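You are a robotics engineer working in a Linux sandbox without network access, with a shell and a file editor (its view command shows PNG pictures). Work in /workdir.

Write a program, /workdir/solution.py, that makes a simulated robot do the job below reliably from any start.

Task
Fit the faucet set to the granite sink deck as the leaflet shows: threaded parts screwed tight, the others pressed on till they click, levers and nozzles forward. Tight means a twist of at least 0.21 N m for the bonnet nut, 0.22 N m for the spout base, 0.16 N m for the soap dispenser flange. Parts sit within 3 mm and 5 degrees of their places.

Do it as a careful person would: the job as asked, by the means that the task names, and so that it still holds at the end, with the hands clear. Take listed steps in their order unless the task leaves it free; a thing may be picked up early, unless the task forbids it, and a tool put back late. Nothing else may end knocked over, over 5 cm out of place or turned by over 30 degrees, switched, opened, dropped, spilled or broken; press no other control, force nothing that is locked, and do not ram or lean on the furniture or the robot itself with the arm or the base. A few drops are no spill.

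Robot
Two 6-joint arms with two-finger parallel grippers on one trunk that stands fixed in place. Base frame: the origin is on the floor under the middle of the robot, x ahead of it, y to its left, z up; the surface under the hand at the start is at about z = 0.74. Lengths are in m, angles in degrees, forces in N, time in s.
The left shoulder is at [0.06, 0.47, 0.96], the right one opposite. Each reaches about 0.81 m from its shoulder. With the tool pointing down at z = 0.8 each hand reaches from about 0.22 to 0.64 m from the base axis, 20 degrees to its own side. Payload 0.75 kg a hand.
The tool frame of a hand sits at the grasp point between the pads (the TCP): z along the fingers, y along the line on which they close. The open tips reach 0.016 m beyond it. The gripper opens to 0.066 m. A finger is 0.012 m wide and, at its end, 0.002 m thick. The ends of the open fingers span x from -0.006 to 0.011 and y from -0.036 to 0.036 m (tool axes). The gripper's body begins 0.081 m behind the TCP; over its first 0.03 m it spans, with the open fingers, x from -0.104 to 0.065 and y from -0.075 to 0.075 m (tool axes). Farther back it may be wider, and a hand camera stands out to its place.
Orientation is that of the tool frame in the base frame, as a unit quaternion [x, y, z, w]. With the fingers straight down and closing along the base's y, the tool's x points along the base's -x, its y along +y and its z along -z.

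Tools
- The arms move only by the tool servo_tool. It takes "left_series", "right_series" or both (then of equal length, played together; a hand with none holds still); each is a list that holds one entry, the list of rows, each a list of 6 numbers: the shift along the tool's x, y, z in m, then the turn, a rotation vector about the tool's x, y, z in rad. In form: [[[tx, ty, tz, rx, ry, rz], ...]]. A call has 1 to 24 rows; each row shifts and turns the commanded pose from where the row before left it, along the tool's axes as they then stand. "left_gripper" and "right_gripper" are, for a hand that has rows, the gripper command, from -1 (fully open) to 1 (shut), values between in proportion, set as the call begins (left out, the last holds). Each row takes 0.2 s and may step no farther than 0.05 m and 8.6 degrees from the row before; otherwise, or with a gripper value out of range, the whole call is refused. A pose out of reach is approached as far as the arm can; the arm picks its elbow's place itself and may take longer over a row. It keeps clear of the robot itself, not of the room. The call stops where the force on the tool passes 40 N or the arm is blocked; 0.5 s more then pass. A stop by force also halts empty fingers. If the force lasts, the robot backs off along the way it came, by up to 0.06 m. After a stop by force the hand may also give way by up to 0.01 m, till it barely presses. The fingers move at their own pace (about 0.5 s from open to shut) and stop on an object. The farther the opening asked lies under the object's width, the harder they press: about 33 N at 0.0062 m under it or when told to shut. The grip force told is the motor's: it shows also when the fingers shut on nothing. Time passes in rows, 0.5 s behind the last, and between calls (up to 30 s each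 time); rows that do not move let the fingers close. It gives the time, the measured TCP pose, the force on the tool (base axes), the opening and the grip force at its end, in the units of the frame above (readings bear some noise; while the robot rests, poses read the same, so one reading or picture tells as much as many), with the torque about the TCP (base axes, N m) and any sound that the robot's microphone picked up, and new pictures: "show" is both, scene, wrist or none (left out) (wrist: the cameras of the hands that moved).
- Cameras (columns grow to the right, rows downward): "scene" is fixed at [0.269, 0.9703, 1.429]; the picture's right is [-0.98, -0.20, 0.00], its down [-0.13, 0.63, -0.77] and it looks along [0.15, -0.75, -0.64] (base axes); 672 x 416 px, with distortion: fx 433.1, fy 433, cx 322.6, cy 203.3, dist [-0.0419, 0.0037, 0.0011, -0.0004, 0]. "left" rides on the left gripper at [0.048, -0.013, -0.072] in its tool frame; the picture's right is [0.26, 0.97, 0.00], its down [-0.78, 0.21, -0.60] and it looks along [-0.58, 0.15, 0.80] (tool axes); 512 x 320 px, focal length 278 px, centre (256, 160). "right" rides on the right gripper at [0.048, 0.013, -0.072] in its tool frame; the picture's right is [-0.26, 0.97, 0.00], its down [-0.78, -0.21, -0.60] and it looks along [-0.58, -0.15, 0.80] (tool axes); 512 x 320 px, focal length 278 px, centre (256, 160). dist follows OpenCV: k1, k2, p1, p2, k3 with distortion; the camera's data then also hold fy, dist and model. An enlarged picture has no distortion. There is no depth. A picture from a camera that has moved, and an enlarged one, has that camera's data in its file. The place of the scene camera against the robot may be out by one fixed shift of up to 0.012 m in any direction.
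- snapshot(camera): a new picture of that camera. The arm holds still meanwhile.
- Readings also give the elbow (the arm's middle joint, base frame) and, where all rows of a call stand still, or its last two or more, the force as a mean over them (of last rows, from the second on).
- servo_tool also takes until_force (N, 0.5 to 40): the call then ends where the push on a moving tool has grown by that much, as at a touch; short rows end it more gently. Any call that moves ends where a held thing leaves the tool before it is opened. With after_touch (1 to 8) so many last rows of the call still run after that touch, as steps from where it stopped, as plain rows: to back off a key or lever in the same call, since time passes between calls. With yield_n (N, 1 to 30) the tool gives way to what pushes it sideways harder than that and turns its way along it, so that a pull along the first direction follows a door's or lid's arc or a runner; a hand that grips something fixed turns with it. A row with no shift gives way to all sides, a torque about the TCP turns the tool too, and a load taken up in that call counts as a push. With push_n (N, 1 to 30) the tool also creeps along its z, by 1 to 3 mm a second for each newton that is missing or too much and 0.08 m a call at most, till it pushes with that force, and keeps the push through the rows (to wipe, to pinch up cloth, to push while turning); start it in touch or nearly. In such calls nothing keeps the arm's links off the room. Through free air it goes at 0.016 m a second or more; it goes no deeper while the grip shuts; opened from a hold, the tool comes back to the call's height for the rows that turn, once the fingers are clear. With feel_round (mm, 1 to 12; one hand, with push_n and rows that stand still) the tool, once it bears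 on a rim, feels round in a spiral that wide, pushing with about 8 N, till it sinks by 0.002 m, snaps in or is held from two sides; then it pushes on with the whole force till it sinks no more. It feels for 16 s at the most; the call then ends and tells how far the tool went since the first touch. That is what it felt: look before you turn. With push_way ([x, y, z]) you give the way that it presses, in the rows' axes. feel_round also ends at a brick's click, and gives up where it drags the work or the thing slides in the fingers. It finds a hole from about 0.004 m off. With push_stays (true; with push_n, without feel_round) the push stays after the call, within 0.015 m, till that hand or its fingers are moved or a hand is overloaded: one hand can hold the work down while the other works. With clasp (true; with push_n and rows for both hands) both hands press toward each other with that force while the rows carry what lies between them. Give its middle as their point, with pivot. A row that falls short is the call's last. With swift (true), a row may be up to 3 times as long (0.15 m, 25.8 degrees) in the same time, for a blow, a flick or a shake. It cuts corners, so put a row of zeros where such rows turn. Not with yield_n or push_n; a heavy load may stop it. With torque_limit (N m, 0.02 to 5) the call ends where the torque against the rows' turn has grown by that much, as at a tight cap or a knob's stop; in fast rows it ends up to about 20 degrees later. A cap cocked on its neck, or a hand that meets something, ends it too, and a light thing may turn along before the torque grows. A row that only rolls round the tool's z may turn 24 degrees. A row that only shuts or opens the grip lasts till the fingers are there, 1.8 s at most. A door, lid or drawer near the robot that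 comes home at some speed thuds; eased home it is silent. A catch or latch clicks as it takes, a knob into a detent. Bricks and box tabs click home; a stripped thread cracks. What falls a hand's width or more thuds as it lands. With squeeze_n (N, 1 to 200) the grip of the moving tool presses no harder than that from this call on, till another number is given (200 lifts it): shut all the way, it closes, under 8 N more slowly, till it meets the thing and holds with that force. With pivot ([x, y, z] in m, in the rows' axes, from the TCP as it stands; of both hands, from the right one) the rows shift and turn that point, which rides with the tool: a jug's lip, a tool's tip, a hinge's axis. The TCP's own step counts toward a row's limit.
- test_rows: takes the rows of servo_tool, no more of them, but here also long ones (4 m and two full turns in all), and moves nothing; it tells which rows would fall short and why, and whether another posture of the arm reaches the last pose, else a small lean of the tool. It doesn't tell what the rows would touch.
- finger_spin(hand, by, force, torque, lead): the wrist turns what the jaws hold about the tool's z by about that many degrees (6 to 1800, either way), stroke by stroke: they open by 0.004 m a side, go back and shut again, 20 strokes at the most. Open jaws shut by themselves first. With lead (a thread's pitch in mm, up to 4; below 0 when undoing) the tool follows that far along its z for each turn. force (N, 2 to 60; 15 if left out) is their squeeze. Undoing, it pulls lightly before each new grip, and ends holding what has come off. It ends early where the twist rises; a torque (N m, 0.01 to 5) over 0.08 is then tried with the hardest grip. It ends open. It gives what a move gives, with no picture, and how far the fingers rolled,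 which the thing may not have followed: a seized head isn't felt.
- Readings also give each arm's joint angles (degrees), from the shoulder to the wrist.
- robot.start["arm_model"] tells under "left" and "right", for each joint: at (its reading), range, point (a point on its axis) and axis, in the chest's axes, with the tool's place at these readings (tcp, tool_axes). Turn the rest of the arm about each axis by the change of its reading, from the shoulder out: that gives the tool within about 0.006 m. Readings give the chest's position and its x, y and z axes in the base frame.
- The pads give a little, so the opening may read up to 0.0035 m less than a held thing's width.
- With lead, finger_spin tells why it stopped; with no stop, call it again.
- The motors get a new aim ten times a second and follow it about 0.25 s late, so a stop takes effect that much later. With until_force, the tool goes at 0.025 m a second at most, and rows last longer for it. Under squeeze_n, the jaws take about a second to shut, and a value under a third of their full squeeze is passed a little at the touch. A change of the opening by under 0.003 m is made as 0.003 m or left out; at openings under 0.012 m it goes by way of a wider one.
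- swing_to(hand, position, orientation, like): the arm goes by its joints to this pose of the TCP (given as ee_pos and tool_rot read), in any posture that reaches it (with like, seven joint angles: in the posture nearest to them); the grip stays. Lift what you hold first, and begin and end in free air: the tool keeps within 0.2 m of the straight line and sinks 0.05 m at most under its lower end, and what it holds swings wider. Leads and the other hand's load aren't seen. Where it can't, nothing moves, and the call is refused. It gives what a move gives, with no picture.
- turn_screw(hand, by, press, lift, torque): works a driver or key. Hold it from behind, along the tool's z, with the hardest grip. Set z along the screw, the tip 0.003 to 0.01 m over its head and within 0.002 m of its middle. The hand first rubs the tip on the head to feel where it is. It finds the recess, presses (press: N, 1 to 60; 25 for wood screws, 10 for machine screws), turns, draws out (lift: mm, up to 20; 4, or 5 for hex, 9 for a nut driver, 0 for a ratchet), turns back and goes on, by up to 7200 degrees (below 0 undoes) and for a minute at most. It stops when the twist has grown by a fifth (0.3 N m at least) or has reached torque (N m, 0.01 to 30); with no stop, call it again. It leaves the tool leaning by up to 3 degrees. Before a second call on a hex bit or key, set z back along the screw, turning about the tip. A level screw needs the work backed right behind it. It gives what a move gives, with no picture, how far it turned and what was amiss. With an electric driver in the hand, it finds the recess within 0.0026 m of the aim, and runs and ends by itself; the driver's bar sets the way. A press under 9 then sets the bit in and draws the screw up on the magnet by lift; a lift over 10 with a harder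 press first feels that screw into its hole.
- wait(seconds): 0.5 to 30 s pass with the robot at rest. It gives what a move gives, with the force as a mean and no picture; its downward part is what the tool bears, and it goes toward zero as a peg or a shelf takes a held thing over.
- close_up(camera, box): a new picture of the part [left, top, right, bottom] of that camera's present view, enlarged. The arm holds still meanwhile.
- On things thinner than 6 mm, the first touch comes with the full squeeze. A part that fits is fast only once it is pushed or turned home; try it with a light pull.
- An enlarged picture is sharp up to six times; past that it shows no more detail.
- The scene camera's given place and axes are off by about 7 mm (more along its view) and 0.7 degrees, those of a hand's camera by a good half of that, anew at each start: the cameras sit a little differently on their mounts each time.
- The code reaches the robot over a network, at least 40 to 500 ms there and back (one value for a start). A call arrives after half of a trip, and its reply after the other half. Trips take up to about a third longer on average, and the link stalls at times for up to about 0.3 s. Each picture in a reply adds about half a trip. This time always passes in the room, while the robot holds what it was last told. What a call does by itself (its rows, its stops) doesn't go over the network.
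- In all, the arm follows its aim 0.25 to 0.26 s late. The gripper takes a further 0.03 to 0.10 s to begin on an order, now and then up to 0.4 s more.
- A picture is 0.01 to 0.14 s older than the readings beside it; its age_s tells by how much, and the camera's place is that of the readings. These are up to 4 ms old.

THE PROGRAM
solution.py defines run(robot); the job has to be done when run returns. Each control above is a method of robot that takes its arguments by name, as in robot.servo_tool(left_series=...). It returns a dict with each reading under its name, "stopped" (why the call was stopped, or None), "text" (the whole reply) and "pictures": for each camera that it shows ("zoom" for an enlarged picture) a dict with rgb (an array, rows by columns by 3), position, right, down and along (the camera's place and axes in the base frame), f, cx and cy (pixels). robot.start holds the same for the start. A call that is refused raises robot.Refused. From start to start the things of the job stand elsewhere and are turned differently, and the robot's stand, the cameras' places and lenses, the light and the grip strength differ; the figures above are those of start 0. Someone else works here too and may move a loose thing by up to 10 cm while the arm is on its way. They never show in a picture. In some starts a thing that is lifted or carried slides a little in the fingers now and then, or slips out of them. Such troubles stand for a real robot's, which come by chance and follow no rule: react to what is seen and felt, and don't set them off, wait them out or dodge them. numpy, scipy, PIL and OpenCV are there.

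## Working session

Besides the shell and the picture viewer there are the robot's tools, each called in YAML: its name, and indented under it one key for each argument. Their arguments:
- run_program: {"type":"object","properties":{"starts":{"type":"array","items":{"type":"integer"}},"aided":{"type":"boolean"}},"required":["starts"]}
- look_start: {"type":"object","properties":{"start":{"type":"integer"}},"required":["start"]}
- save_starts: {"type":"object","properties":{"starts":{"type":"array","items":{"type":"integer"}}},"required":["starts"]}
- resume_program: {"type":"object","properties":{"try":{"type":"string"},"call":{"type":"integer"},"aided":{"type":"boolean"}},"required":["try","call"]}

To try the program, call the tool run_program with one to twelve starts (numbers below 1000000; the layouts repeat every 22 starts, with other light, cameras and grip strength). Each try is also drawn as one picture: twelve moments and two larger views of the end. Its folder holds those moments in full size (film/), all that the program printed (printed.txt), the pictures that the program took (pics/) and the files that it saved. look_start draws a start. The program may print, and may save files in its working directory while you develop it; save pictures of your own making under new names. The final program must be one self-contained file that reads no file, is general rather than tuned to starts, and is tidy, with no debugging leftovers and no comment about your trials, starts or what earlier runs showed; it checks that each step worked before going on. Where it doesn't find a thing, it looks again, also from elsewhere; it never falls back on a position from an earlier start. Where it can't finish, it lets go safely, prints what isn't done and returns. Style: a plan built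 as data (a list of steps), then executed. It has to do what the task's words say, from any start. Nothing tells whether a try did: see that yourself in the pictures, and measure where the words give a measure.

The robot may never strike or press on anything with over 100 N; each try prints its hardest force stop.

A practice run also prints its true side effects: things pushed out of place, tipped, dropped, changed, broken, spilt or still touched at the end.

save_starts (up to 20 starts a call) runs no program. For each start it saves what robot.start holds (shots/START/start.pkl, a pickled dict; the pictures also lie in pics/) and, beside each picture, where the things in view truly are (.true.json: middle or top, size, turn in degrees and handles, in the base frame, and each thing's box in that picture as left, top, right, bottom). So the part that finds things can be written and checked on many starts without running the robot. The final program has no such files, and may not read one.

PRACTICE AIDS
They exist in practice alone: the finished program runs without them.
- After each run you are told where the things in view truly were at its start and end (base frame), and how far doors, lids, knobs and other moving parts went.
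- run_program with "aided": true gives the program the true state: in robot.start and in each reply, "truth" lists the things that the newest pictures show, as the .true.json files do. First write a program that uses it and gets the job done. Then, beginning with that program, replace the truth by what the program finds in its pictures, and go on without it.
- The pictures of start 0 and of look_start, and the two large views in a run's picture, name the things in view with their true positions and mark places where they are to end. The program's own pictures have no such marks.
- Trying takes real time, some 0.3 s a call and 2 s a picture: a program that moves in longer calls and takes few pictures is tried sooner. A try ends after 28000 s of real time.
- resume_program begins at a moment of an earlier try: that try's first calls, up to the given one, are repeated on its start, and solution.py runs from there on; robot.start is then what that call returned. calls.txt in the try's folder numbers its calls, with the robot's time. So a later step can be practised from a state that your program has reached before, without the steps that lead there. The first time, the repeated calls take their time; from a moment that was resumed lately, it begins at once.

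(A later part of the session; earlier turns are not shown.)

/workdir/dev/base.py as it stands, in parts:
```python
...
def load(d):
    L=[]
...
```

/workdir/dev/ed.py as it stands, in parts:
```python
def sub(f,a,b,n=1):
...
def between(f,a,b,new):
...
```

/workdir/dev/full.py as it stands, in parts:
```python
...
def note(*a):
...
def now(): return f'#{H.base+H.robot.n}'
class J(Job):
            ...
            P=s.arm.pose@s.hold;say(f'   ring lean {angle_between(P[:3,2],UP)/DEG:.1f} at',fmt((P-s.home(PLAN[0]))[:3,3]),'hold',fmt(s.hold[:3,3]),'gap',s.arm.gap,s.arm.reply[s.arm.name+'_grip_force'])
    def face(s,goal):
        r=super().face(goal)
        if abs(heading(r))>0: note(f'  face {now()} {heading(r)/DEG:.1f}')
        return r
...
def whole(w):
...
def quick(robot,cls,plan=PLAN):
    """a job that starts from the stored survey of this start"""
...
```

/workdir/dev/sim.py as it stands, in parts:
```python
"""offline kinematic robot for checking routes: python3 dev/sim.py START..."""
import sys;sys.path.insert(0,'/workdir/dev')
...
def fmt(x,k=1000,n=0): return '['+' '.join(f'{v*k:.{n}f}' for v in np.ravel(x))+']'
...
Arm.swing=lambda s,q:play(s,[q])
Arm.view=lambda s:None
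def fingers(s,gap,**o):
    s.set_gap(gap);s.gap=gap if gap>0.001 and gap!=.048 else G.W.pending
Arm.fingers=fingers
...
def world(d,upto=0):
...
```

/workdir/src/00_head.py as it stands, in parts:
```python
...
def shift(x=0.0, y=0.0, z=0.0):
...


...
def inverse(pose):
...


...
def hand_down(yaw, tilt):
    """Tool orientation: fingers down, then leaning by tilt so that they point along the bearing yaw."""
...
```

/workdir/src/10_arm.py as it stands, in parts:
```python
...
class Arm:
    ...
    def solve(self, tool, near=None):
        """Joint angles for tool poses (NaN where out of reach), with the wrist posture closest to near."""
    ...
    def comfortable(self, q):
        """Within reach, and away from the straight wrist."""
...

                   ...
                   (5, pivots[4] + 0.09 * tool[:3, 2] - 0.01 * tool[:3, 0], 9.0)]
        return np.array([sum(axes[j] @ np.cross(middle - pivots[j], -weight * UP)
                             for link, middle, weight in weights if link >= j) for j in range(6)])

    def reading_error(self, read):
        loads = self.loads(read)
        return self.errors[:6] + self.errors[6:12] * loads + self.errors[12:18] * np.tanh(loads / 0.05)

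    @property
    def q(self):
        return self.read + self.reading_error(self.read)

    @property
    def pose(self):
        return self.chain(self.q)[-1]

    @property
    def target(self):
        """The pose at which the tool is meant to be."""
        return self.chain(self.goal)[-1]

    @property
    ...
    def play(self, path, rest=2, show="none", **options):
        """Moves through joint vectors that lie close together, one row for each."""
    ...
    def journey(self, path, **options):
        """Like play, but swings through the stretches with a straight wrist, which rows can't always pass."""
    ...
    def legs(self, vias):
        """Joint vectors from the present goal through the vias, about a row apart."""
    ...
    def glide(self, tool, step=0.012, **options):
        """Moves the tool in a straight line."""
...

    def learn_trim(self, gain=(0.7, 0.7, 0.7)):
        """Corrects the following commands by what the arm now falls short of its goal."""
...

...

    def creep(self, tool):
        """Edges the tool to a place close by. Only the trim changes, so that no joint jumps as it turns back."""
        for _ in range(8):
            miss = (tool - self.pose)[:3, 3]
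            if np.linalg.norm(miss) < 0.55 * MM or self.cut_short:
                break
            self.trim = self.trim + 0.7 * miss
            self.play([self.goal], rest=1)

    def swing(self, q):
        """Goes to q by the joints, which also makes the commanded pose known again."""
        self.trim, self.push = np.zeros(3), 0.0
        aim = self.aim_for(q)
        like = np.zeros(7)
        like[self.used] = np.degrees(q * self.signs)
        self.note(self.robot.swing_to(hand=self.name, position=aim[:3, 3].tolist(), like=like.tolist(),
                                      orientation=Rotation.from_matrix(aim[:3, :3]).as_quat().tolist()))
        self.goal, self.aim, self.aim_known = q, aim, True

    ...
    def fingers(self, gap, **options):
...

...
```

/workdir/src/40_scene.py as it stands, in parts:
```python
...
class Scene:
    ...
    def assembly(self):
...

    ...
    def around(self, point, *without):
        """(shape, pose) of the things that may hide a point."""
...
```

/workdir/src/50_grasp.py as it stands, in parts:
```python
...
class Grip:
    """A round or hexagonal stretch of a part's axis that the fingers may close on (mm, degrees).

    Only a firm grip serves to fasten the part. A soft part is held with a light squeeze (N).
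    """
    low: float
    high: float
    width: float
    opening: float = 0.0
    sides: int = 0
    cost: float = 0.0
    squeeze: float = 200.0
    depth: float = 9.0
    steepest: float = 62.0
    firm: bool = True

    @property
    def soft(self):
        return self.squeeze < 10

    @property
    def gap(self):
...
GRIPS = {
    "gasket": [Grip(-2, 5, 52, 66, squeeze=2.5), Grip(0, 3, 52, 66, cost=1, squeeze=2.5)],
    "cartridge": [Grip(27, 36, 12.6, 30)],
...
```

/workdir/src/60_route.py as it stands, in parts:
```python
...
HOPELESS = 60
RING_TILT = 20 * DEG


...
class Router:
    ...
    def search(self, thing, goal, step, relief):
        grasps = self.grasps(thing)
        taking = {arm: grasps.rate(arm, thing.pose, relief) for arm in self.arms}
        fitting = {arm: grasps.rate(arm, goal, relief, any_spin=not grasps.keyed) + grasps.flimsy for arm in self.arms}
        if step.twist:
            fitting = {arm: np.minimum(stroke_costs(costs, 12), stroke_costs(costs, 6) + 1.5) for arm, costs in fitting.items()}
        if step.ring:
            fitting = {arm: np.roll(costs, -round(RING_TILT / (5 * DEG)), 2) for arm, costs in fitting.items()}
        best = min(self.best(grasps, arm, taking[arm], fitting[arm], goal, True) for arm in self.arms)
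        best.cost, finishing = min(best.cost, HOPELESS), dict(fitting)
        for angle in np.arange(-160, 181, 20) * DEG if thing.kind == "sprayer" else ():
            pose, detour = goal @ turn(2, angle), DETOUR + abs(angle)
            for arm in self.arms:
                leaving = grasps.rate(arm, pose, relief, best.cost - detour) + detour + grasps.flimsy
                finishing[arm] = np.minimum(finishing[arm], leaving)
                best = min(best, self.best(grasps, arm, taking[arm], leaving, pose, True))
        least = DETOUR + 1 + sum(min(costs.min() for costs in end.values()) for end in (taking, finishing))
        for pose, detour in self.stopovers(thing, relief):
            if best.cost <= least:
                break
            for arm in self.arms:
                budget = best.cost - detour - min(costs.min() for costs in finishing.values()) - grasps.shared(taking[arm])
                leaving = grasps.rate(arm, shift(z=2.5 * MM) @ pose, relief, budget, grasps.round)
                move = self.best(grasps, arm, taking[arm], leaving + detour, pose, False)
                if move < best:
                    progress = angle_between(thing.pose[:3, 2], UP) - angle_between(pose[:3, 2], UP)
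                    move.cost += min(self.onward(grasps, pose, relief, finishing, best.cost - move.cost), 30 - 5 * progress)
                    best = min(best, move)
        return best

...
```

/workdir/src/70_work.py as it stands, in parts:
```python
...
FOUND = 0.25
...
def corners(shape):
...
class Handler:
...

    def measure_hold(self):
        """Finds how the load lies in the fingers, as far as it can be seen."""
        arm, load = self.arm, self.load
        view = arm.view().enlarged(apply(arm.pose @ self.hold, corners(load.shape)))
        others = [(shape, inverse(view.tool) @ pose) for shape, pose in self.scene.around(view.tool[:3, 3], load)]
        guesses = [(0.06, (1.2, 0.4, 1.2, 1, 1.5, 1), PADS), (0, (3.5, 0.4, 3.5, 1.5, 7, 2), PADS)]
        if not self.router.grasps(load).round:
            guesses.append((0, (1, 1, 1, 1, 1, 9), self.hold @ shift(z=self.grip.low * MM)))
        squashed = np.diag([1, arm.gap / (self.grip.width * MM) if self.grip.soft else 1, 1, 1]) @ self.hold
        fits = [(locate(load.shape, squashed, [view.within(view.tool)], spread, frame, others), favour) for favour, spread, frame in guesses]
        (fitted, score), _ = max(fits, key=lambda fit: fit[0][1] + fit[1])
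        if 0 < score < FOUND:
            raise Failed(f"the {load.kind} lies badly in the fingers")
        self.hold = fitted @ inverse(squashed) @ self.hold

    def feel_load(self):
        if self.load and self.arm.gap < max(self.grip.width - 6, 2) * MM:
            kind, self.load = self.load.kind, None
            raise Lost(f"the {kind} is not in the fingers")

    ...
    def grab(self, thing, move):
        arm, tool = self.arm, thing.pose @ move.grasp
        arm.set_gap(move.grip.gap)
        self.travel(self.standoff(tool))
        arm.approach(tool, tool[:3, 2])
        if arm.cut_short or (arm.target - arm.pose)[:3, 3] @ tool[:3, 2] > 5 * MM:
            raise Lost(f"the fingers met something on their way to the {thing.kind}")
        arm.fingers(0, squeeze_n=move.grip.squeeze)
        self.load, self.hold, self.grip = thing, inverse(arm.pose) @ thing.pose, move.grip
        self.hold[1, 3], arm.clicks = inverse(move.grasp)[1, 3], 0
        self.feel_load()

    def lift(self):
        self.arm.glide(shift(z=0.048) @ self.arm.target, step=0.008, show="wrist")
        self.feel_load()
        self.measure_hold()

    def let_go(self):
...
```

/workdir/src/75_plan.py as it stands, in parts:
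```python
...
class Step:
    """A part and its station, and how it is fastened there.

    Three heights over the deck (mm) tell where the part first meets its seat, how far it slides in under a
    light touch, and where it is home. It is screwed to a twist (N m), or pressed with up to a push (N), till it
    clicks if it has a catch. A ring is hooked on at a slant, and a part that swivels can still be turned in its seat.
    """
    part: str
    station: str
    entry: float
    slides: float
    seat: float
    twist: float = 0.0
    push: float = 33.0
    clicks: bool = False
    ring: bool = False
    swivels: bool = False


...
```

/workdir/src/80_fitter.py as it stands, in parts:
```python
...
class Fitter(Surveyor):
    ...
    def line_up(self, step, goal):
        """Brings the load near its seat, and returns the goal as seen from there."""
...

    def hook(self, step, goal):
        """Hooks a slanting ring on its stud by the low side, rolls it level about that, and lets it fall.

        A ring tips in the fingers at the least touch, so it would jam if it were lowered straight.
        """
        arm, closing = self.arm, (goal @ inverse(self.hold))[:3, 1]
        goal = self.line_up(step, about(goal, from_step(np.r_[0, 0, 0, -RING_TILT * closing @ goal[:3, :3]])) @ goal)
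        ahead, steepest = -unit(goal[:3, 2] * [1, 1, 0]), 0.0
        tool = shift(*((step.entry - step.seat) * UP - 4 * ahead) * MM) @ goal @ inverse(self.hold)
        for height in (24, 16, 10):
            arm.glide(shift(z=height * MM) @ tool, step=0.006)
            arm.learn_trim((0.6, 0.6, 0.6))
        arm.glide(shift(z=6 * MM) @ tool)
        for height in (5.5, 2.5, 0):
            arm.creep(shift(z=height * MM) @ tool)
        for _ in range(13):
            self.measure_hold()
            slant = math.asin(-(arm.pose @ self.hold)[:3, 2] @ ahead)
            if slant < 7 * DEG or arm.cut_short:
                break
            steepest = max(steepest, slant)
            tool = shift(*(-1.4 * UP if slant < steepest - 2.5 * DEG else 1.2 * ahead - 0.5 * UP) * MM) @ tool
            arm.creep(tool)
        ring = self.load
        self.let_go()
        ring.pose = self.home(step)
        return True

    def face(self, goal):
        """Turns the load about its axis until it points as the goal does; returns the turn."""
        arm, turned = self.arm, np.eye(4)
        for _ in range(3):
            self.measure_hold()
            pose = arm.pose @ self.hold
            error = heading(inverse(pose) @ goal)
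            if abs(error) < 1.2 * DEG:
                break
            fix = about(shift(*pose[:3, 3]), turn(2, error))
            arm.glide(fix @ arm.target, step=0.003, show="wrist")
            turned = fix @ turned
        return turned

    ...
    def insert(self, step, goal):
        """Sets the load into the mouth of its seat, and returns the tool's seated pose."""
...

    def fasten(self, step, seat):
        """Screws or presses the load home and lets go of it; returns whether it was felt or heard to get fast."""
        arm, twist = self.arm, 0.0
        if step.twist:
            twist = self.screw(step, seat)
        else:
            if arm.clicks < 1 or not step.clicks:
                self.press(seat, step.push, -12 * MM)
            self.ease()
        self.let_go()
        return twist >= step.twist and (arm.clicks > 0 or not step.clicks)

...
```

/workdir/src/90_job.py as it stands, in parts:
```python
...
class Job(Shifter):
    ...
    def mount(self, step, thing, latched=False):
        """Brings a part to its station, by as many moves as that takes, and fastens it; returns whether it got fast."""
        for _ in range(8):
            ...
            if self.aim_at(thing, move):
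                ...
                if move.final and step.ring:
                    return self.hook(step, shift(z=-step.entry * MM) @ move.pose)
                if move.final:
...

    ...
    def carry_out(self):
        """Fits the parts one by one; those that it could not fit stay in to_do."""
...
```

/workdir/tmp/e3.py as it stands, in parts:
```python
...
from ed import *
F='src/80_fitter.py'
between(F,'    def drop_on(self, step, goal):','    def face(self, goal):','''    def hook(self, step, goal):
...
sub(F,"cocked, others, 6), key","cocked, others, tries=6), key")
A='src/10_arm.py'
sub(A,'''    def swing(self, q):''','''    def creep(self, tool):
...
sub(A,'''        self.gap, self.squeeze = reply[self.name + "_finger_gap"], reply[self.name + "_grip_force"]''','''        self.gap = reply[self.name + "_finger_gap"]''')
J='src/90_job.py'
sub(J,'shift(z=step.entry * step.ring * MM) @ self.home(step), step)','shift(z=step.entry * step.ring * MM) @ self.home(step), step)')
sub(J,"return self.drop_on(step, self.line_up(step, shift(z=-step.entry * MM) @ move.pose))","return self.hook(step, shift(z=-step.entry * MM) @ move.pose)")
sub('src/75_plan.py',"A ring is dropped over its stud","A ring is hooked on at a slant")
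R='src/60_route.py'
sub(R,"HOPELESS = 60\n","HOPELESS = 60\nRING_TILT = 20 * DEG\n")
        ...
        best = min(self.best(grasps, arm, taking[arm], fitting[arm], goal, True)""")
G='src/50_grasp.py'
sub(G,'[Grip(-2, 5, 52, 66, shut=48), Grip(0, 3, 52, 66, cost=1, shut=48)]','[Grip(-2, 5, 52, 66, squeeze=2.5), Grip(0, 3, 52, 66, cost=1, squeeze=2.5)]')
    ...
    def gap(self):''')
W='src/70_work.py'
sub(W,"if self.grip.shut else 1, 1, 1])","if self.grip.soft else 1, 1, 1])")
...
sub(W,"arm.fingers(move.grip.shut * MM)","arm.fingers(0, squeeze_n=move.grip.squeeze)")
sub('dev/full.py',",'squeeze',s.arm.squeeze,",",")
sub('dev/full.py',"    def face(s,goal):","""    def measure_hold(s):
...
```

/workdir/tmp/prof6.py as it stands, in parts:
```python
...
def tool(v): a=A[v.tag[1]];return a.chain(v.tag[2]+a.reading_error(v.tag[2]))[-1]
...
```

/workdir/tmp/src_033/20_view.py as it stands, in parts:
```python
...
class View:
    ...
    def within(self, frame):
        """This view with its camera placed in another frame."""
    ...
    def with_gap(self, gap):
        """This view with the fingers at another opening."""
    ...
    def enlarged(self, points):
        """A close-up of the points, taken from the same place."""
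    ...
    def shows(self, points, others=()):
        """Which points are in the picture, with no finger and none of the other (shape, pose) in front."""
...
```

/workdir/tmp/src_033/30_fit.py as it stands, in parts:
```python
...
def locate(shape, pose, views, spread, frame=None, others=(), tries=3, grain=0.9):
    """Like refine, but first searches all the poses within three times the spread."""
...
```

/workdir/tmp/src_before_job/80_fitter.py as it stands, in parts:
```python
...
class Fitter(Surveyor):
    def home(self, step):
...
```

```bash
cd /workdir; sed -n 1,95p src/20_view.py; cat src/30_fit.py
```

```text
# ---------------------------------------------------------------- pictures and self-calibration

# Unknown errors of one arm and their likely size: joint offsets, sag under load, play, camera shift and turn.
ERROR_SPREAD = np.r_[np.array([3, 3, 3, 4, 4, 4]) * DEG, np.array([1e-3, 0.1, 0.1, 0.2, 0.2, 1e-3]) * DEG,
                     np.array([1e-3, 0.1, 1e-3, 0.1, 0.1, 0.1]) * DEG, [3 * MM] * 3, [0.5 * DEG] * 3]

# One finger as convex pieces in the tool frame, from levels of (z, least x, greatest x, thickness) in mm.
FINGER_LEVELS = [(16.5, -2, 8, 2), (0, -9, 12, 8), (-35, -23, 20, 19), (-47, -28, 27, 24), (-58, -27, 21, 26)]
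FINGER = [np.array([(x, y, z) for z, low, high, thickness in pair for x in (low, high) for y in (0, thickness)]) * MM
          for pair in zip(FINGER_LEVELS, FINGER_LEVELS[1:])]


class View:
    """A picture from a hand camera, with the camera's true place."""

    def __init__(self, arm, picture):
        self.arm, self.read, self.gap = arm, arm.read.copy(), arm.gap
        self.rgb = np.ascontiguousarray(picture["rgb"])
        self.focal = picture["f"]
        self.centre = np.array([picture["cx"], picture["cy"]]) - 0.5
        self.size = np.array(self.rgb.shape[1::-1])
        given = shift(*picture["position"])
        given[:3, :3] = Rotation.from_matrix(np.array([picture[k] for k in ("right", "down", "along")]).T).as_matrix()
        self.mount = inverse(arm.chain(self.read)[-1]) @ given
        self.locate()
        self.clear = self.free_of_fingers()

    def locate(self):
        """Places the camera by the arm's present calibration."""
        self.q = self.read + self.arm.reading_error(self.read)
        self.tool = self.arm.chain(self.q)[-1]
        self.pose = self.tool @ self.mount @ from_step(self.arm.errors[18:])
        self.eye = self.pose[:3, 3]

    def project(self, points):
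        """Pixels and depths of points."""
        local = (points - self.eye) @ self.pose[:3, :3]
        depth = np.maximum(local[..., 2], 1e-3)
        return local[..., :2] / depth[..., None] * self.focal + self.centre, depth

    def rays(self, pixels):
        flat = (pixels - self.centre) / self.focal
        return np.concatenate([flat, np.ones_like(flat[..., :1])], -1) @ self.pose[:3, :3].T

    def within(self, frame):
        """This view with its camera placed in another frame."""
        moved = copy.copy(self)
        moved.pose = inverse(frame) @ self.pose
        moved.eye = moved.pose[:3, 3]
        return moved

    def with_gap(self, gap):
        """This view with the fingers at another opening."""
        changed = copy.copy(self)
        changed.gap = gap
        changed.locate()
        changed.clear = changed.free_of_fingers()
        return changed

    def enlarged(self, points):
        """A close-up of the points, taken from the same place."""
        pixels = np.clip(self.project(points)[0], 0, self.size)
        half = np.maximum(np.ptp(pixels, axis=0) / self.size * 0.55 + 0.03, 1 / 12).max() * self.size
        if half[0] > 0.36 * self.size[0]:
            return self
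        middle = np.clip((pixels.min(0) + pixels.max(0)) / 2, half, self.size - half)
        box = np.rint(np.r_[middle - half, middle + half]).astype(int).tolist()
        return View(self.arm, self.arm.robot.close_up(camera=self.arm.name, box=box)["pictures"]["zoom"])

    def free_of_fingers(self):
        mask = np.ones(self.rgb.shape[:2], np.uint8)
        for side, piece in itertools.product((1, -1), FINGER):
            corners = (piece + [0, self.gap / 2, 0]) * [1, side, 1]
            pixels = np.clip(self.project(apply(self.tool, corners))[0], -2e4, 2e4)
            cv2.fillConvexPoly(mask, cv2.convexHull(pixels.astype(np.int32)), 0)
        return cv2.erode(mask, np.ones((1, int(self.focal / 25)), np.uint8), borderValue=1) & cv2.erode(
            mask, np.ones((int(self.focal / 25), 1), np.uint8), borderValue=1)

    def shows(self, points, others=()):
        """Which points are in the picture, with no finger and none of the other (shape, pose) in front."""
        pixels = np.rint(self.project(points)[0])
        seen = ((pixels >= 3) & (pixels < self.size - 3)).all(-1)
        seen[seen] = self.clear[tuple(pixels[seen].astype(int).T[::-1])]
        for shape, pose in others:
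            if seen.any():
                local = inverse(pose)
                seen[seen] = ~shape.hides(apply(local, points[seen] + 2.5 * MM * unit(self.eye - points[seen])),
                                          apply(local, self.eye[None])[0])
        return seen

    def sensitivity(self):
        """Shift and turn of the camera for a unit of each error of its arm (6 x errors)."""
        pivots, axes, _ = self.arm.axes(self.q)
        joints = np.vstack([np.cross(axes, self.eye - pivots).T, axes.T])
        loads = self.arm.loads(self.read)
# ---------------------------------------------------------------- fitting shapes to pictures

PRIOR = 0.004


def gradients(rgb):
    """Colour gradients along the columns and rows, and the strength at which an edge stands out of the grain."""
    smooth = np.sqrt(cv2.GaussianBlur(rgb.astype(np.float32), (0, 0), 0.7) + 6)
    along_x, along_y = cv2.Sobel(smooth, cv2.CV_32F, 1, 0, scale=1 / 8), cv2.Sobel(smooth, cv2.CV_32F, 0, 1, scale=1 / 8)
    return along_x, along_y, 0.08 + 2 * float(np.percentile(np.sqrt((along_x ** 2 + along_y ** 2).sum(2)), 25))


def edge_field(along_x, along_y, floor):
    """Edge strength from 0 to 1 as complex numbers that point at twice the angle of the edge's normal."""
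    xx, yy, xy = (along_x ** 2).sum(2), (along_y ** 2).sum(2), (along_x * along_y).sum(2)
    return np.dstack([xx - yy, 2 * xy]) / (xx + yy + floor ** 2)[..., None]


def look_up(image, pixels):
    """Interpolates an image at an array of pixels (rows x columns x 2)."""
    return cv2.remap(image, pixels.astype(np.float32), None, cv2.INTER_LINEAR)


class Sighting:
    """The edges of a shape that a view shows, and the picture around them at about grain metres a pixel."""

    def __init__(self, shape, pose, view, grain, others, margin, most):
        self.view = view
        index = shape.outline(apply(inverse(pose), view.eye[None])[0])
        seen = index[view.shows(apply(pose, shape.points[index]), others)]
        self.share = len(seen) / len(index) if len(seen) >= 12 else 0
        if not self.share:
            return
        seen = seen[::len(seen) // most + 1]
        self.local, self.tangents = shape.points[seen], shape.tangents[seen]
        pixels, depth = view.project(apply(pose, self.local))
        self.scale = min(1, np.median(depth) / view.focal / grain)
        self.grain = np.median(depth) / view.focal / self.scale
        self.corner = np.maximum(pixels.min(0) - margin / self.scale, 0).astype(int)
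        right, bottom = (pixels.max(0) + margin / self.scale).astype(int)
        crop = view.rgb[self.corner[1]:bottom, self.corner[0]:right]
        self.gradients = gradients(cv2.resize(crop, None, fx=self.scale, fy=self.scale, interpolation=cv2.INTER_AREA))

    def pixels(self, points):
        return (self.view.project(points)[0] - self.corner + 0.5) * self.scale - 0.5

    def place(self, poses):
        """Points, pixels and image normals of the edges."""
        points = apply(poses, self.local)
        pixels = self.pixels(points)
        along = unit(self.pixels(apply(poses, self.local + 0.1 * MM * self.tangents)) - pixels)
        return points, pixels, along[..., ::-1] * [1, -1]

    def rate(self, poses):
        """How well the edges match at each of many poses."""
        _, pixels, normals = self.place(poses)
        found = look_up(cv2.GaussianBlur(edge_field(*self.gradients), (0, 0), 0.7), pixels)
        return (found[..., 0] * (normals[..., 0] ** 2 - normals[..., 1] ** 2) + found[..., 1] * 2 * normals.prod(-1)).mean(-1)

    def search(self, pose, frame):
        """Edges of the picture within 5 pixels across each edge point (offsets and strengths), and how a
        step of the pose in the frame moves the points that way."""
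        points, pixels, normals = self.place(pose)
        offsets = np.arange(-5, 5.1, 0.5)
        spots = pixels[:, None] + offsets[:, None] * normals[:, None]
        along_x, along_y = (look_up(image, spots) for image in self.gradients[:2])
        nx, ny = normals.T[..., None, None]
        across = np.linalg.norm(along_x * nx + along_y * ny, axis=2)
        before, here, after = across[:, :-2], across[:, 1:-1], across[:, 2:]
        peak = (here > before) & (here >= after)
        offsets = offsets[1:-1] + peak * 0.25 * (before - after) / np.minimum(before - 2 * here + after, -1e-9)
        strength = peak * np.maximum(here - 2 * np.linalg.norm(along_y * nx - along_x * ny, axis=2)[:, 1:-1], 0) ** 2
        moves = np.concatenate([np.broadcast_to(frame[:3, None, :3].transpose(2, 1, 0), (3,) + points.shape),
                                np.cross(frame[:3, :3].T[:, None], points - frame[:3, 3])])
        effect = ((self.pixels(points + 1e-5 * moves) - pixels) * normals).sum(-1).T / 1e-5
        return offsets, strength / (strength + self.gradients[2] ** 2), effect


def sightings(shape, pose, views, grain, others=(), margin=8, most=500):
    found = [Sighting(shape, pose, view, grain, others, margin, most) for view in views]
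    return [sighting for sighting in found if sighting.share]


def refine(shape, pose, views, spread, frame=None, others=(), grains=(0.7, 0.35), expected=None):
    """Fits a pose to the views and returns it with the share of its edges that were found.

    The spread gives the likely shift (mm) and turn (degrees) from the expected pose, along the frame's axes.
    """
    frame = shift(*apply(pose, shape.middle[None])[0]) if frame is None else frame
    stiffness = (np.array(spread) * np.repeat([MM, DEG], 3)) ** -2.0
    start = inverse(frame) @ (pose if expected is None else expected)
    step, score = to_step(inverse(frame) @ pose @ inverse(start)), 0.0
    for grain in grains:
        seen = sightings(shape, pose, views, grain * MM, others)
        if not seen:
            return pose, 0.0
        trust = np.concatenate([np.full(len(s.local), 25 * math.sqrt(s.share) / len(s.local) / (0.25 + (0.15 * MM / s.grain) ** 2))
                                for s in seen])
        for widths in ((1.8, 1.3, 1.0), (1.0, 0.8, 0.7)):
            offsets, strength, effect = map(np.concatenate, zip(*[sighting.search(pose, frame) for sighting in seen]))
            change = np.zeros(6)
            for width in widths:
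                match = strength * np.exp(-0.5 * ((offsets - (effect @ change)[:, None]) / width) ** 2)
                weights = match * (trust / (match.sum(1) + 0.15))[:, None]
                change = np.linalg.solve(effect.T * weights.sum(1) @ effect + np.diag(stiffness),
                                         effect.T @ (weights * offsets).sum(1) - stiffness * step)
            step += change
            pose = frame @ from_step(step) @ start
        score = score or np.average(match.max(1), weights=trust)
    return pose, score


def locate(shape, pose, views, spread, frame=None, others=(), tries=3, grain=0.9):
    """Like refine, but first searches all the poses within three times the spread."""
    frame = shift(*apply(pose, shape.middle[None])[0]) if frame is None else frame
    sizes = np.array(spread) * np.repeat([MM, DEG], 3)
    seen = sightings(shape, pose, views, grain * MM, others, 8 + 4 * max(spread[:3]) / grain, 160)
    if not seen:
        return pose, 0.0
    points = apply(inverse(frame) @ pose, seen[0].local)
    moves = sizes * np.r_[1, 1, 1, [np.sqrt((np.cross(axis, points) ** 2).sum(1).mean()) for axis in np.eye(3)]]
    pitch = seen[0].grain * 1.3
    while np.prod(2 * np.floor(3 * moves / pitch) + 1) > 9000:
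        pitch *= 1.1
    grid = np.stack(np.meshgrid(*[np.arange(-(3 * move // pitch), 3 * move // pitch + 1) * pitch / max(move, 1e-9)
                                  for move in moves]), -1).reshape(-1, 6)
    grid = grid[(grid ** 2).sum(1) < 11]
    poses = frame @ from_step(grid * sizes) @ inverse(frame) @ pose
    merit = np.average([s.rate(poses) for s in seen], 0, [s.share for s in seen]) - PRIOR * (grid ** 2).sum(1)
    fits = []
    for _ in range(tries):
        best = merit.argmax()
        fits.append(refine(shape, poses[best], views, spread, frame, others, expected=pose))
        merit[np.linalg.norm((grid - grid[best]) * moves, axis=1) < 2.5 * pitch] = -1
    return max(fits, key=lambda fit: fit[1] - PRIOR * ((to_step(inverse(frame) @ fit[0] @ inverse(pose) @ frame) / sizes) ** 2).sum())
```

```bash
cd /workdir; cat dev/ed.py; grep -n "shut" tmp/src_033/*.py | cut -c1-200; grep -h "gap 4[0-9]" runs/036_start*/out.txt | head -3 | cut -c1-200; python3 - <<'E'
import pickle,glob
for d in sorted(glob.glob('/workdir/runs/036_start*')):
    L=pickle.load(open(d+'/log.pkl','rb')) if 0 else None
E
sed -n 1,60p dev/lib.py | cut -c1-220
```

```text
def sub(f,a,b,n=1):
    s=open('/workdir/'+f).read();assert s.count(a)>=1,(f,a[:60]);assert n is None or s.count(a)==n,(f,a[:60],s.count(a));open('/workdir/'+f,'w').write(s.replace(a,b))
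def between(f,a,b,new):
    s=open('/workdir/'+f).read();i=s.index(a);j=s.index(b,i+1) if b else len(s);open('/workdir/'+f,'w').write(s[:i]+new+s[j:])
tmp/src_033/50_grasp.py:16:    shut: float = 0.0
tmp/src_033/50_grasp.py:36:    "gasket": [Grip(-2, 5, 52, 66, shut=50), Grip(0, 3, 52, 66, cost=1, shut=50)],
tmp/src_033/70_work.py:166:        arm.fingers(move.grip.shut * MM)
14 t33 l n2  at [378.9 -167.5 803.5] err [-1.2 -0.6 0.7] [-0.3 -0.0 -0.4] F[-5 9 3] T[0.19 0.11 -0.12] gap 48.2 stopped in row 2 (left hand): the held thing left the tool; the commanded pose is now th
15 t35 l n10  at [378.4 -167.9 803.6] err [-0.5 -0.4 -47.9] [-0.1 0.1 0.1] F[5 -6 -1] T[0.22 0.10 -0.11] gap 48.4 stopped in row 1 (left hand): the held thing left the tool; the commanded pose is now 
18 t38 l n2  at [378.7 -170.6 831.0] err [-226.0 -315.3 -39.5] [0.3 -0.6 -97.0] F[7 -13 -4] T[-0.13 -0.18 0.11] gap 48.4 
"""loads src/*.py into one namespace, plus dev helpers"""
import glob,pickle,sys,time,json
for _f in sorted(glob.glob('/workdir/src/*.py')): exec(compile(open(_f).read(),_f,'exec'))
np.set_printoptions(suppress=True, precision=4, linewidth=200)
from PIL import Image
sys.path.insert(0,'/workdir/dev')
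from base import Log,load
class Fake:
    def __init__(s,start): s.start=start
def replay(d):
    """arms and views of a logged run"""
    L=load(d);first=L[0][2]
    if 'arm_model' not in first or 'left' not in first['pictures']:
        f=pickle.load(open('/workdir/shots/%s/start.pkl'%d.rstrip('/').split('start')[-1],'rb'));first={**f,**first,'pictures':f['pictures']}
    rb=Fake(first);arms=[Arm(rb,'left'),Arm(rb,'right')];A={a.name:a for a in arms};V=[];tag=None;cam=None
    for i,(n,k,r) in enumerate(L):
        if n=='note':
            if k=='tag': tag=r
            continue
        if 'left_ee_pos' in r:
            for a in arms: a.note(r)
        for c,p in r['pictures'].items():
            h=k.get('camera') if c=='zoom' else c
            if h in A:
                v=View(A[h],p);v.zoom=c=='zoom';v.tag=tag;v.truth=r.get('truth');v.i=i;V.append(v)
    return arms,V,L
```

```bash
cd /workdir; grep -c "left the tool" runs/03[3-7]_start*/out.txt; sed -n 5,24p runs/036_start0/out.txt | cut -c1-250; grep -h "left the tool" runs/033_start*/out.txt | cut -c1-140 | head -20
```

```text
runs/033_start1/out.txt:2
runs/033_start10/out.txt:1
runs/033_start14/out.txt:0
runs/033_start16/out.txt:0
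runs/033_start3/out.txt:0
runs/033_start7/out.txt:0
runs/034_start6/out.txt:0
runs/035_start0/out.txt:0
runs/035_start10/out.txt:1
runs/035_start14/out.txt:1
runs/035_start16/out.txt:1
runs/035_start3/out.txt:0
runs/035_start7/out.txt:0
runs/036_start0/out.txt:2
runs/036_start14/out.txt:0
runs/036_start16/out.txt:0
runs/036_start3/out.txt:0
runs/036_start5/out.txt:1
runs/036_start7/out.txt:1
runs/037_start0/out.txt:1
runs/037_start14/out.txt:2
runs/037_start16/out.txt:0
runs/037_start3/out.txt:1
runs/037_start5/out.txt:1
7 t17 r n3  at [220.4 -550.6 1119.5] err [0.4 -0.6 -0.5] [0.3 0.2 0.2] F[-0 1 2] T[0.09 0.14 -0.04] gap 66.1 
8 t19 l n6  at [368.1 495.1 1104.9] err [-9.4 646.6 271.5] [27.7 25.6 57.0] F[-5 0 -2] T[0.00 0.23 0.01] gap 66.1 
9 t25 l n24  at [375.5 -153.4 835.6] err [-2.0 -1.9 2.2] [-0.1 -0.0 0.0] F[-6 9 2] T[0.08 0.05 -0.04] gap 66.1 
   fit gasket 3.5 score 0.74 moved [-0.0 -0.7 -0.6] turned [-0.1 -0.0 -0.5] -> [380.9 -172.0 787.5]
  grab #9 l cost 2 grip gasket -2/9.0 tilt 45 at [381 -172 789]
10 t26 l n3  at [375.7 -151.4 823.0] err [-1.4 -2.0 2.6] [-0.2 -0.1 -0.2] F[1 -1 3] T[0.11 0.06 -0.08] gap 66.1 
11 t28 l n4  at [378.7 -156.6 816.6] err [0.5 -0.8 2.5] [0.1 -0.2 0.2] F[-7 11 2] T[-0.15 -0.11 0.09] gap 66.1 
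12 t30 l n4  at [379.7 -162.4 807.3] err [0.3 0.3 0.3] [0.2 -0.1 0.3] F[-7 11 2] T[-0.16 -0.09 0.11] gap 66.1 
13 t31 l n4  at [379.7 -167.2 803.7] err [-0.3 -0.2 0.9] [-0.3 -0.1 -0.2] F[-7 11 3] T[-0.19 -0.17 0.09] gap 66.1 
14 t33 l n2  at [378.9 -167.5 803.5] err [-1.2 -0.6 0.7] [-0.3 -0.0 -0.4] F[-5 9 3] T[0.19 0.11 -0.12] gap 48.2 stopped in row 2 (left hand): the held thing left the tool; the commanded pose is now the measured one
15 t35 l n10  at [378.4 -167.9 803.6] err [-0.5 -0.4 -47.9] [-0.1 0.1 0.1] F[5 -6 -1] T[0.22 0.10 -0.11] gap 48.4 stopped in row 1 (left hand): the held thing left the tool; the commanded pose is now the measured one
   fit gasket 1.2 score 0.70 moved [-2.4 -0.6 1.5] turned [-0.0 0.6 0.2] -> [5.7 -0.6 16.1]
   fit gasket 3.5 score 0.72 moved [-2.7 -0.5 2.2] turned [0.3 0.3 0.7] -> [5.3 -0.5 16.9]
18 t38 l n2  at [378.7 -170.6 831.0] err [-226.0 -315.3 -39.5] [0.3 -0.6 -97.0] F[7 -13 -4] T[-0.13 -0.18 0.11] gap 48.4 
19 t43 l n24  at [604.5 145.8 871.7] err [-0.2 1.1 1.1] [0.1 0.1 0.2] F[1 -1 2] T[0.14 0.12 0.14] gap 48.4 
   fit gasket 1.2 score 0.82 moved [-1.8 -0.2 0.7] turned [0.0 3.2 0.1] -> [4.0 -0.7 16.7]
   fit gasket 3.5 score 0.83 moved [-2.1 -0.1 1.3] turned [0.1 3.1 0.2] -> [3.7 -0.7 17.3]
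   fit deck+ 2 score 0.47 moved [-1.1 -0.8 -0.5] turned [0.1 -0.0 -0.1] -> [-1.0 2.3 -1.2]
22 t46 l n4  at [600.9 143.2 869.5] err [-0.3 -0.2 -1.2] [-0.0 0.2 0.2] F[10 -9 -3] T[0.07 0.10 0.17] gap 48.2 
23 t48 l n4  at [600.2 143.7 864.9] err [-1.0 0.3 1.2] [-0.0 -0.2 -0.0] F[0 -0 2] T[0.20 0.00 0.18] gap 48.2 
101 t329 l n3  at [614.8 154.8 821.0] err [-4.9 2.5 -4.2] [0.6 1.2 0.2] F[-9 5 0] T[-0.06 -0.15 -0.02] gap 50.0 stopped in row 1 (left hand)
114 t351 l n3  at [619.2 153.2 821.4] err [-1.7 0.9 -3.0] [0.2 0.5 0.1] F[3 -2 3] T[-0.09 -0.13 0.01] gap 50.0 stopped in row 3 (left hand):
87 t276 l n8  at [401.6 -0.0 805.5] err [1.7 -1.5 0.3] [-0.2 -0.6 -0.1] F[-1 0 -0] T[-0.09 -0.03 0.04] gap 50.0 stopped in row 6 (left hand)
```

```bash
cd /workdir; cat > tmp/e4.py <<'E'
import sys;sys.path.insert(0,'/workdir/dev')
from ed import *
g='src/50_grasp.py'
sub(g,"A soft part is held with a light squeeze (N).","On a soft part the fingers shut no farther than a given gap.")
sub(g,"    squeeze: float = 200.0\n","    shut: float = 0.0\n")
between(g,"    @property\n    def soft","    @property\n    def gap","")
sub(g,'[Grip(-2, 5, 52, 66, squeeze=2.5), Grip(0, 3, 52, 66, cost=1, squeeze=2.5)]','[Grip(-depth, 3 + depth, 52, 66, cost=cost, shut=47) for depth, cost in ((4.5, 0), (2, 1.5), (0, 3))]')
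w='src/70_work.py'
sub(w,"arm.fingers(0, squeeze_n=move.grip.squeeze)","arm.fingers(move.grip.shut * MM)")
sub(w,"""        squashed = np.diag([1, arm.gap / (self.grip.width * MM) if self.grip.soft else 1, 1, 1]) @ self.hold
        fits = [(locate(load.shape, squashed, [view.within(view.tool)], spread, frame, others), favour) for favour, spread, frame in guesses]
""","""        fits = [(locate(load.shape, self.squash @ self.hold, [view.within(view.tool)], spread, frame, others), favour)
                for favour, spread, frame in guesses]
""")
sub(w,"""        self.hold = fitted @ inverse(squashed) @ self.hold
""","""        self.hold = fitted @ inverse(self.squash @ self.hold) @ self.hold
""")
sub(w,'''    def measure_hold(self):''','''    @property
    def squash(self):
        """How a soft load is narrowed between the fingers."""
        return np.diag([1, self.arm.gap / (self.grip.width * MM) if self.grip.shut else 1, 1, 1])

    def measure_hold(self):''')
sub(w,"max(self.grip.width - 6, 2) * MM","max(self.grip.width - 8, 2) * MM")
sub(w,"""        self.arm.glide(shift(z=0.048) @ self.arm.target, step=0.008, show="wrist")
        self.feel_load()
""","""        arm, lifted = self.arm, shift(z=0.048) @ self.arm.target
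        for _ in range(3):
            arm.glide(lifted, step=0.008, show="wrist")
            self.feel_load()
            if not arm.cut_short:
                break
""")
r='src/60_route.py'
sub(r,"RING_TILT = 20 * DEG\n","")
between(r,"        if step.ring:\n","        best = min(self.best","")
a='src/10_arm.py'
between(a,"    def creep(","    def swing(",'''    def creep(self, tool):
        """Edges the tool in over a place close by. Only the trim changes, so that no joint jumps as it turns back."""
        for patience in range(16):
            miss = (tool - self.pose)[:3, 3]
            if np.linalg.norm(miss * [1, 1, 0.14]) < (0.4 + 0.04 * patience) * MM or self.cut_short:
                break
            self.trim = self.trim + miss * [0.6, 0.6, 0.3]
            self.play([self.goal])

''')
f='src/80_fitter.py'
between(f,"    def hook(","    def face(",'''    def sight_load(self, point):
        """Finds where the load is against the deck near a point, from both hands at once."""
        arm, load = self.arm, self.load
        pose, views = arm.pose @ self.squash @ self.hold, []
        for watcher in self.arms:
            view = watcher.view().enlarged(point + corners(load.shape) * [1, 1, 0] + np.outer([0, 1] * 4, [0, 0, -0.02]))
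            error, score = locate(self.scene.assembly(), np.eye(4), [view], (2, 2, 2, 0.1, 0.1, 0.1), shift(*point), [(load.shape, pose)])
            views += [view.within(error)] * bool(score > FOUND)
        seen, score = locate(load.shape, pose, views, (1.5, 1.5, 1.5, 2, 2, 0.1), others=self.scene.around(point, load))
        if score > FOUND:
            self.hold = inverse(arm.pose) @ seen @ inverse(pose) @ arm.pose @ self.hold

    def drop(self, step, goal):
        """Centres a ring just over its stud and lets it fall. Pushed on, it would tip in the fingers and jam."""
        arm, idle, ring = self.arm, self.arms[self.arm is self.arms[0]], self.load
        parked, watching = idle.goal, shift(0.34, 0.36 * idle.side, 1.06)
        idle.journey(idle.legs([idle.solve(watching @ hand_down(math.atan2(*(goal - watching)[1::-1, 3]), 25 * DEG))]))
        goal = shift(z=4 * MM) @ self.line_up(step, goal)
        for height in (14, 7, 2):
            arm.glide(shift(z=height * MM) @ goal @ inverse(self.hold), step=0.006)
            arm.learn_trim((0.6, 0.6, 0.5))
        self.sight_load(goal[:3, 3])
        arm.creep(shift(*goal[:3, 3] - (arm.pose @ self.hold)[:3, 3]) @ arm.pose)
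        self.let_go()
        ring.pose = self.home(step)
        idle.journey(idle.legs([parked]))
        return True

''')
sub('src/90_job.py',"self.hook(step, shift(z=-step.entry * MM) @ move.pose)","self.drop(step, move.pose)")
sub('src/75_plan.py',"A ring is hooked on at a slant, and","A ring is dropped on, and")
E
python3 tmp/e4.py; grep -n "def line_up" -A10 src/80_fitter.py; grep -n "def headroom" -A6 src/80_fitter.py
```

```text
34:    def line_up(self, step, goal):
35-        """Brings the load near its seat, and returns the goal as seen from there."""
36-        arm, mouth = self.arm, shift(z=self.headroom(step)) @ goal
37-        rim = apply(mouth, lathe((14, -8), (14, 0), (7, 0), sides=12)[0].reshape(-1, 3))
38-        self.travel(self.lookout(self.places_near(mouth @ inverse(self.hold), (20, 35, 50, 65)), rim, margin=1), show="wrist")
39-        view = arm.view()
40-        self.measure_hold()
41-        return self.follow_deck([view, view.enlarged(rim)], mouth[:3, 3], [(self.load.shape, view.tool @ self.hold)]) @ goal
42-
43-    def enter(self, step, seat):
44-        """Feels for the mouth of the seat with light touches, and returns the tool's seated pose as felt, or None."""
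28:    def headroom(self, step):
29-        """Height over its seat from which a part is clear of all that stands at its station."""
30-        home = self.home(step)
31-        return max(apply(thing.pose, thing.shape.surface)[:, 2].max() for thing in self.scene.things
32-                   if not thing.loose and np.linalg.norm((thing.pose - home)[:2, 3]) < 0.01) - home[2, 3]
33-
34-    def line_up(self, step, goal):
```

```bash
cd /workdir; cat > tmp/e5.py <<'E'
import sys;sys.path.insert(0,'/workdir/dev')
from ed import *
sub('src/80_fitter.py',"goal = shift(z=4 * MM) @ self.line_up(step, goal)","goal = shift(z=(step.entry + 4) * MM) @ self.line_up(step, shift(z=-step.entry * MM) @ goal)")
sub('dev/full.py',"    def face(s,goal):","""    def sight_load(s,p):
        h=s.arm.pose@s.hold;super().sight_load(p);note('  sighted',now(),fmt((s.arm.pose@s.hold-h)[:3,3]),'hold',fmt(s.hold[:3,3]))
    def face(s,goal):""")
between('dev/sim.py',"    def hook(","    def fasten(","""    def sight_load(s,p):
        for a in s.arms:
            v=a.sample.with_gap(GRIP_OPEN);P=p+corners(s.load.shape)
            if a is not s.arm and (not a.comfortable(a.goal) or not v.within(v.tool@inverse(a.target)).shows(P).all()): s.log.append('(WATCH)')
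""")
sub('dev/sim.py',"Arm.view=lambda s:None","Arm.view=lambda s:None\nArm.creep=lambda s,t:None")
sub('dev/sim.py',"gap!=.048","gap!=.047");sub('dev/sim.py',"g!=.048","g!=.047")
E
python3 tmp/e5.py; cat > tmp/g1.py <<'E'
import sys;sys.path.insert(0,'/workdir/dev')
from sim import *
for n in (0,1,3,5,7,10,14,16):
    W=world(n);W.to_do=W.to_do[:1];print('\n',n,end=' ');W.carry_out();print(W.log,end='')
E
OMP_NUM_THREADS=1 python3 tmp/g1.py
cat > solution.py <<'E'
import sys; sys.path.insert(0,'/workdir/dev')
from full import *
import lib
def run(robot):
    lib.ATTEMPTS=1
    whole(quick(robot,J,PLAN[:1]))
E
```

```text
 0 ['l3']
 1 gasket: r15> l8 5s; ['r15>', 'l8']
 3 gasket: l11 4s; ['l11']
 5 ['r2']
 7 ['r2']
 10 gasket: r15> l8 7s; ['r15>', 'l8']
 14 ['r3']
 16 ['r2']
```

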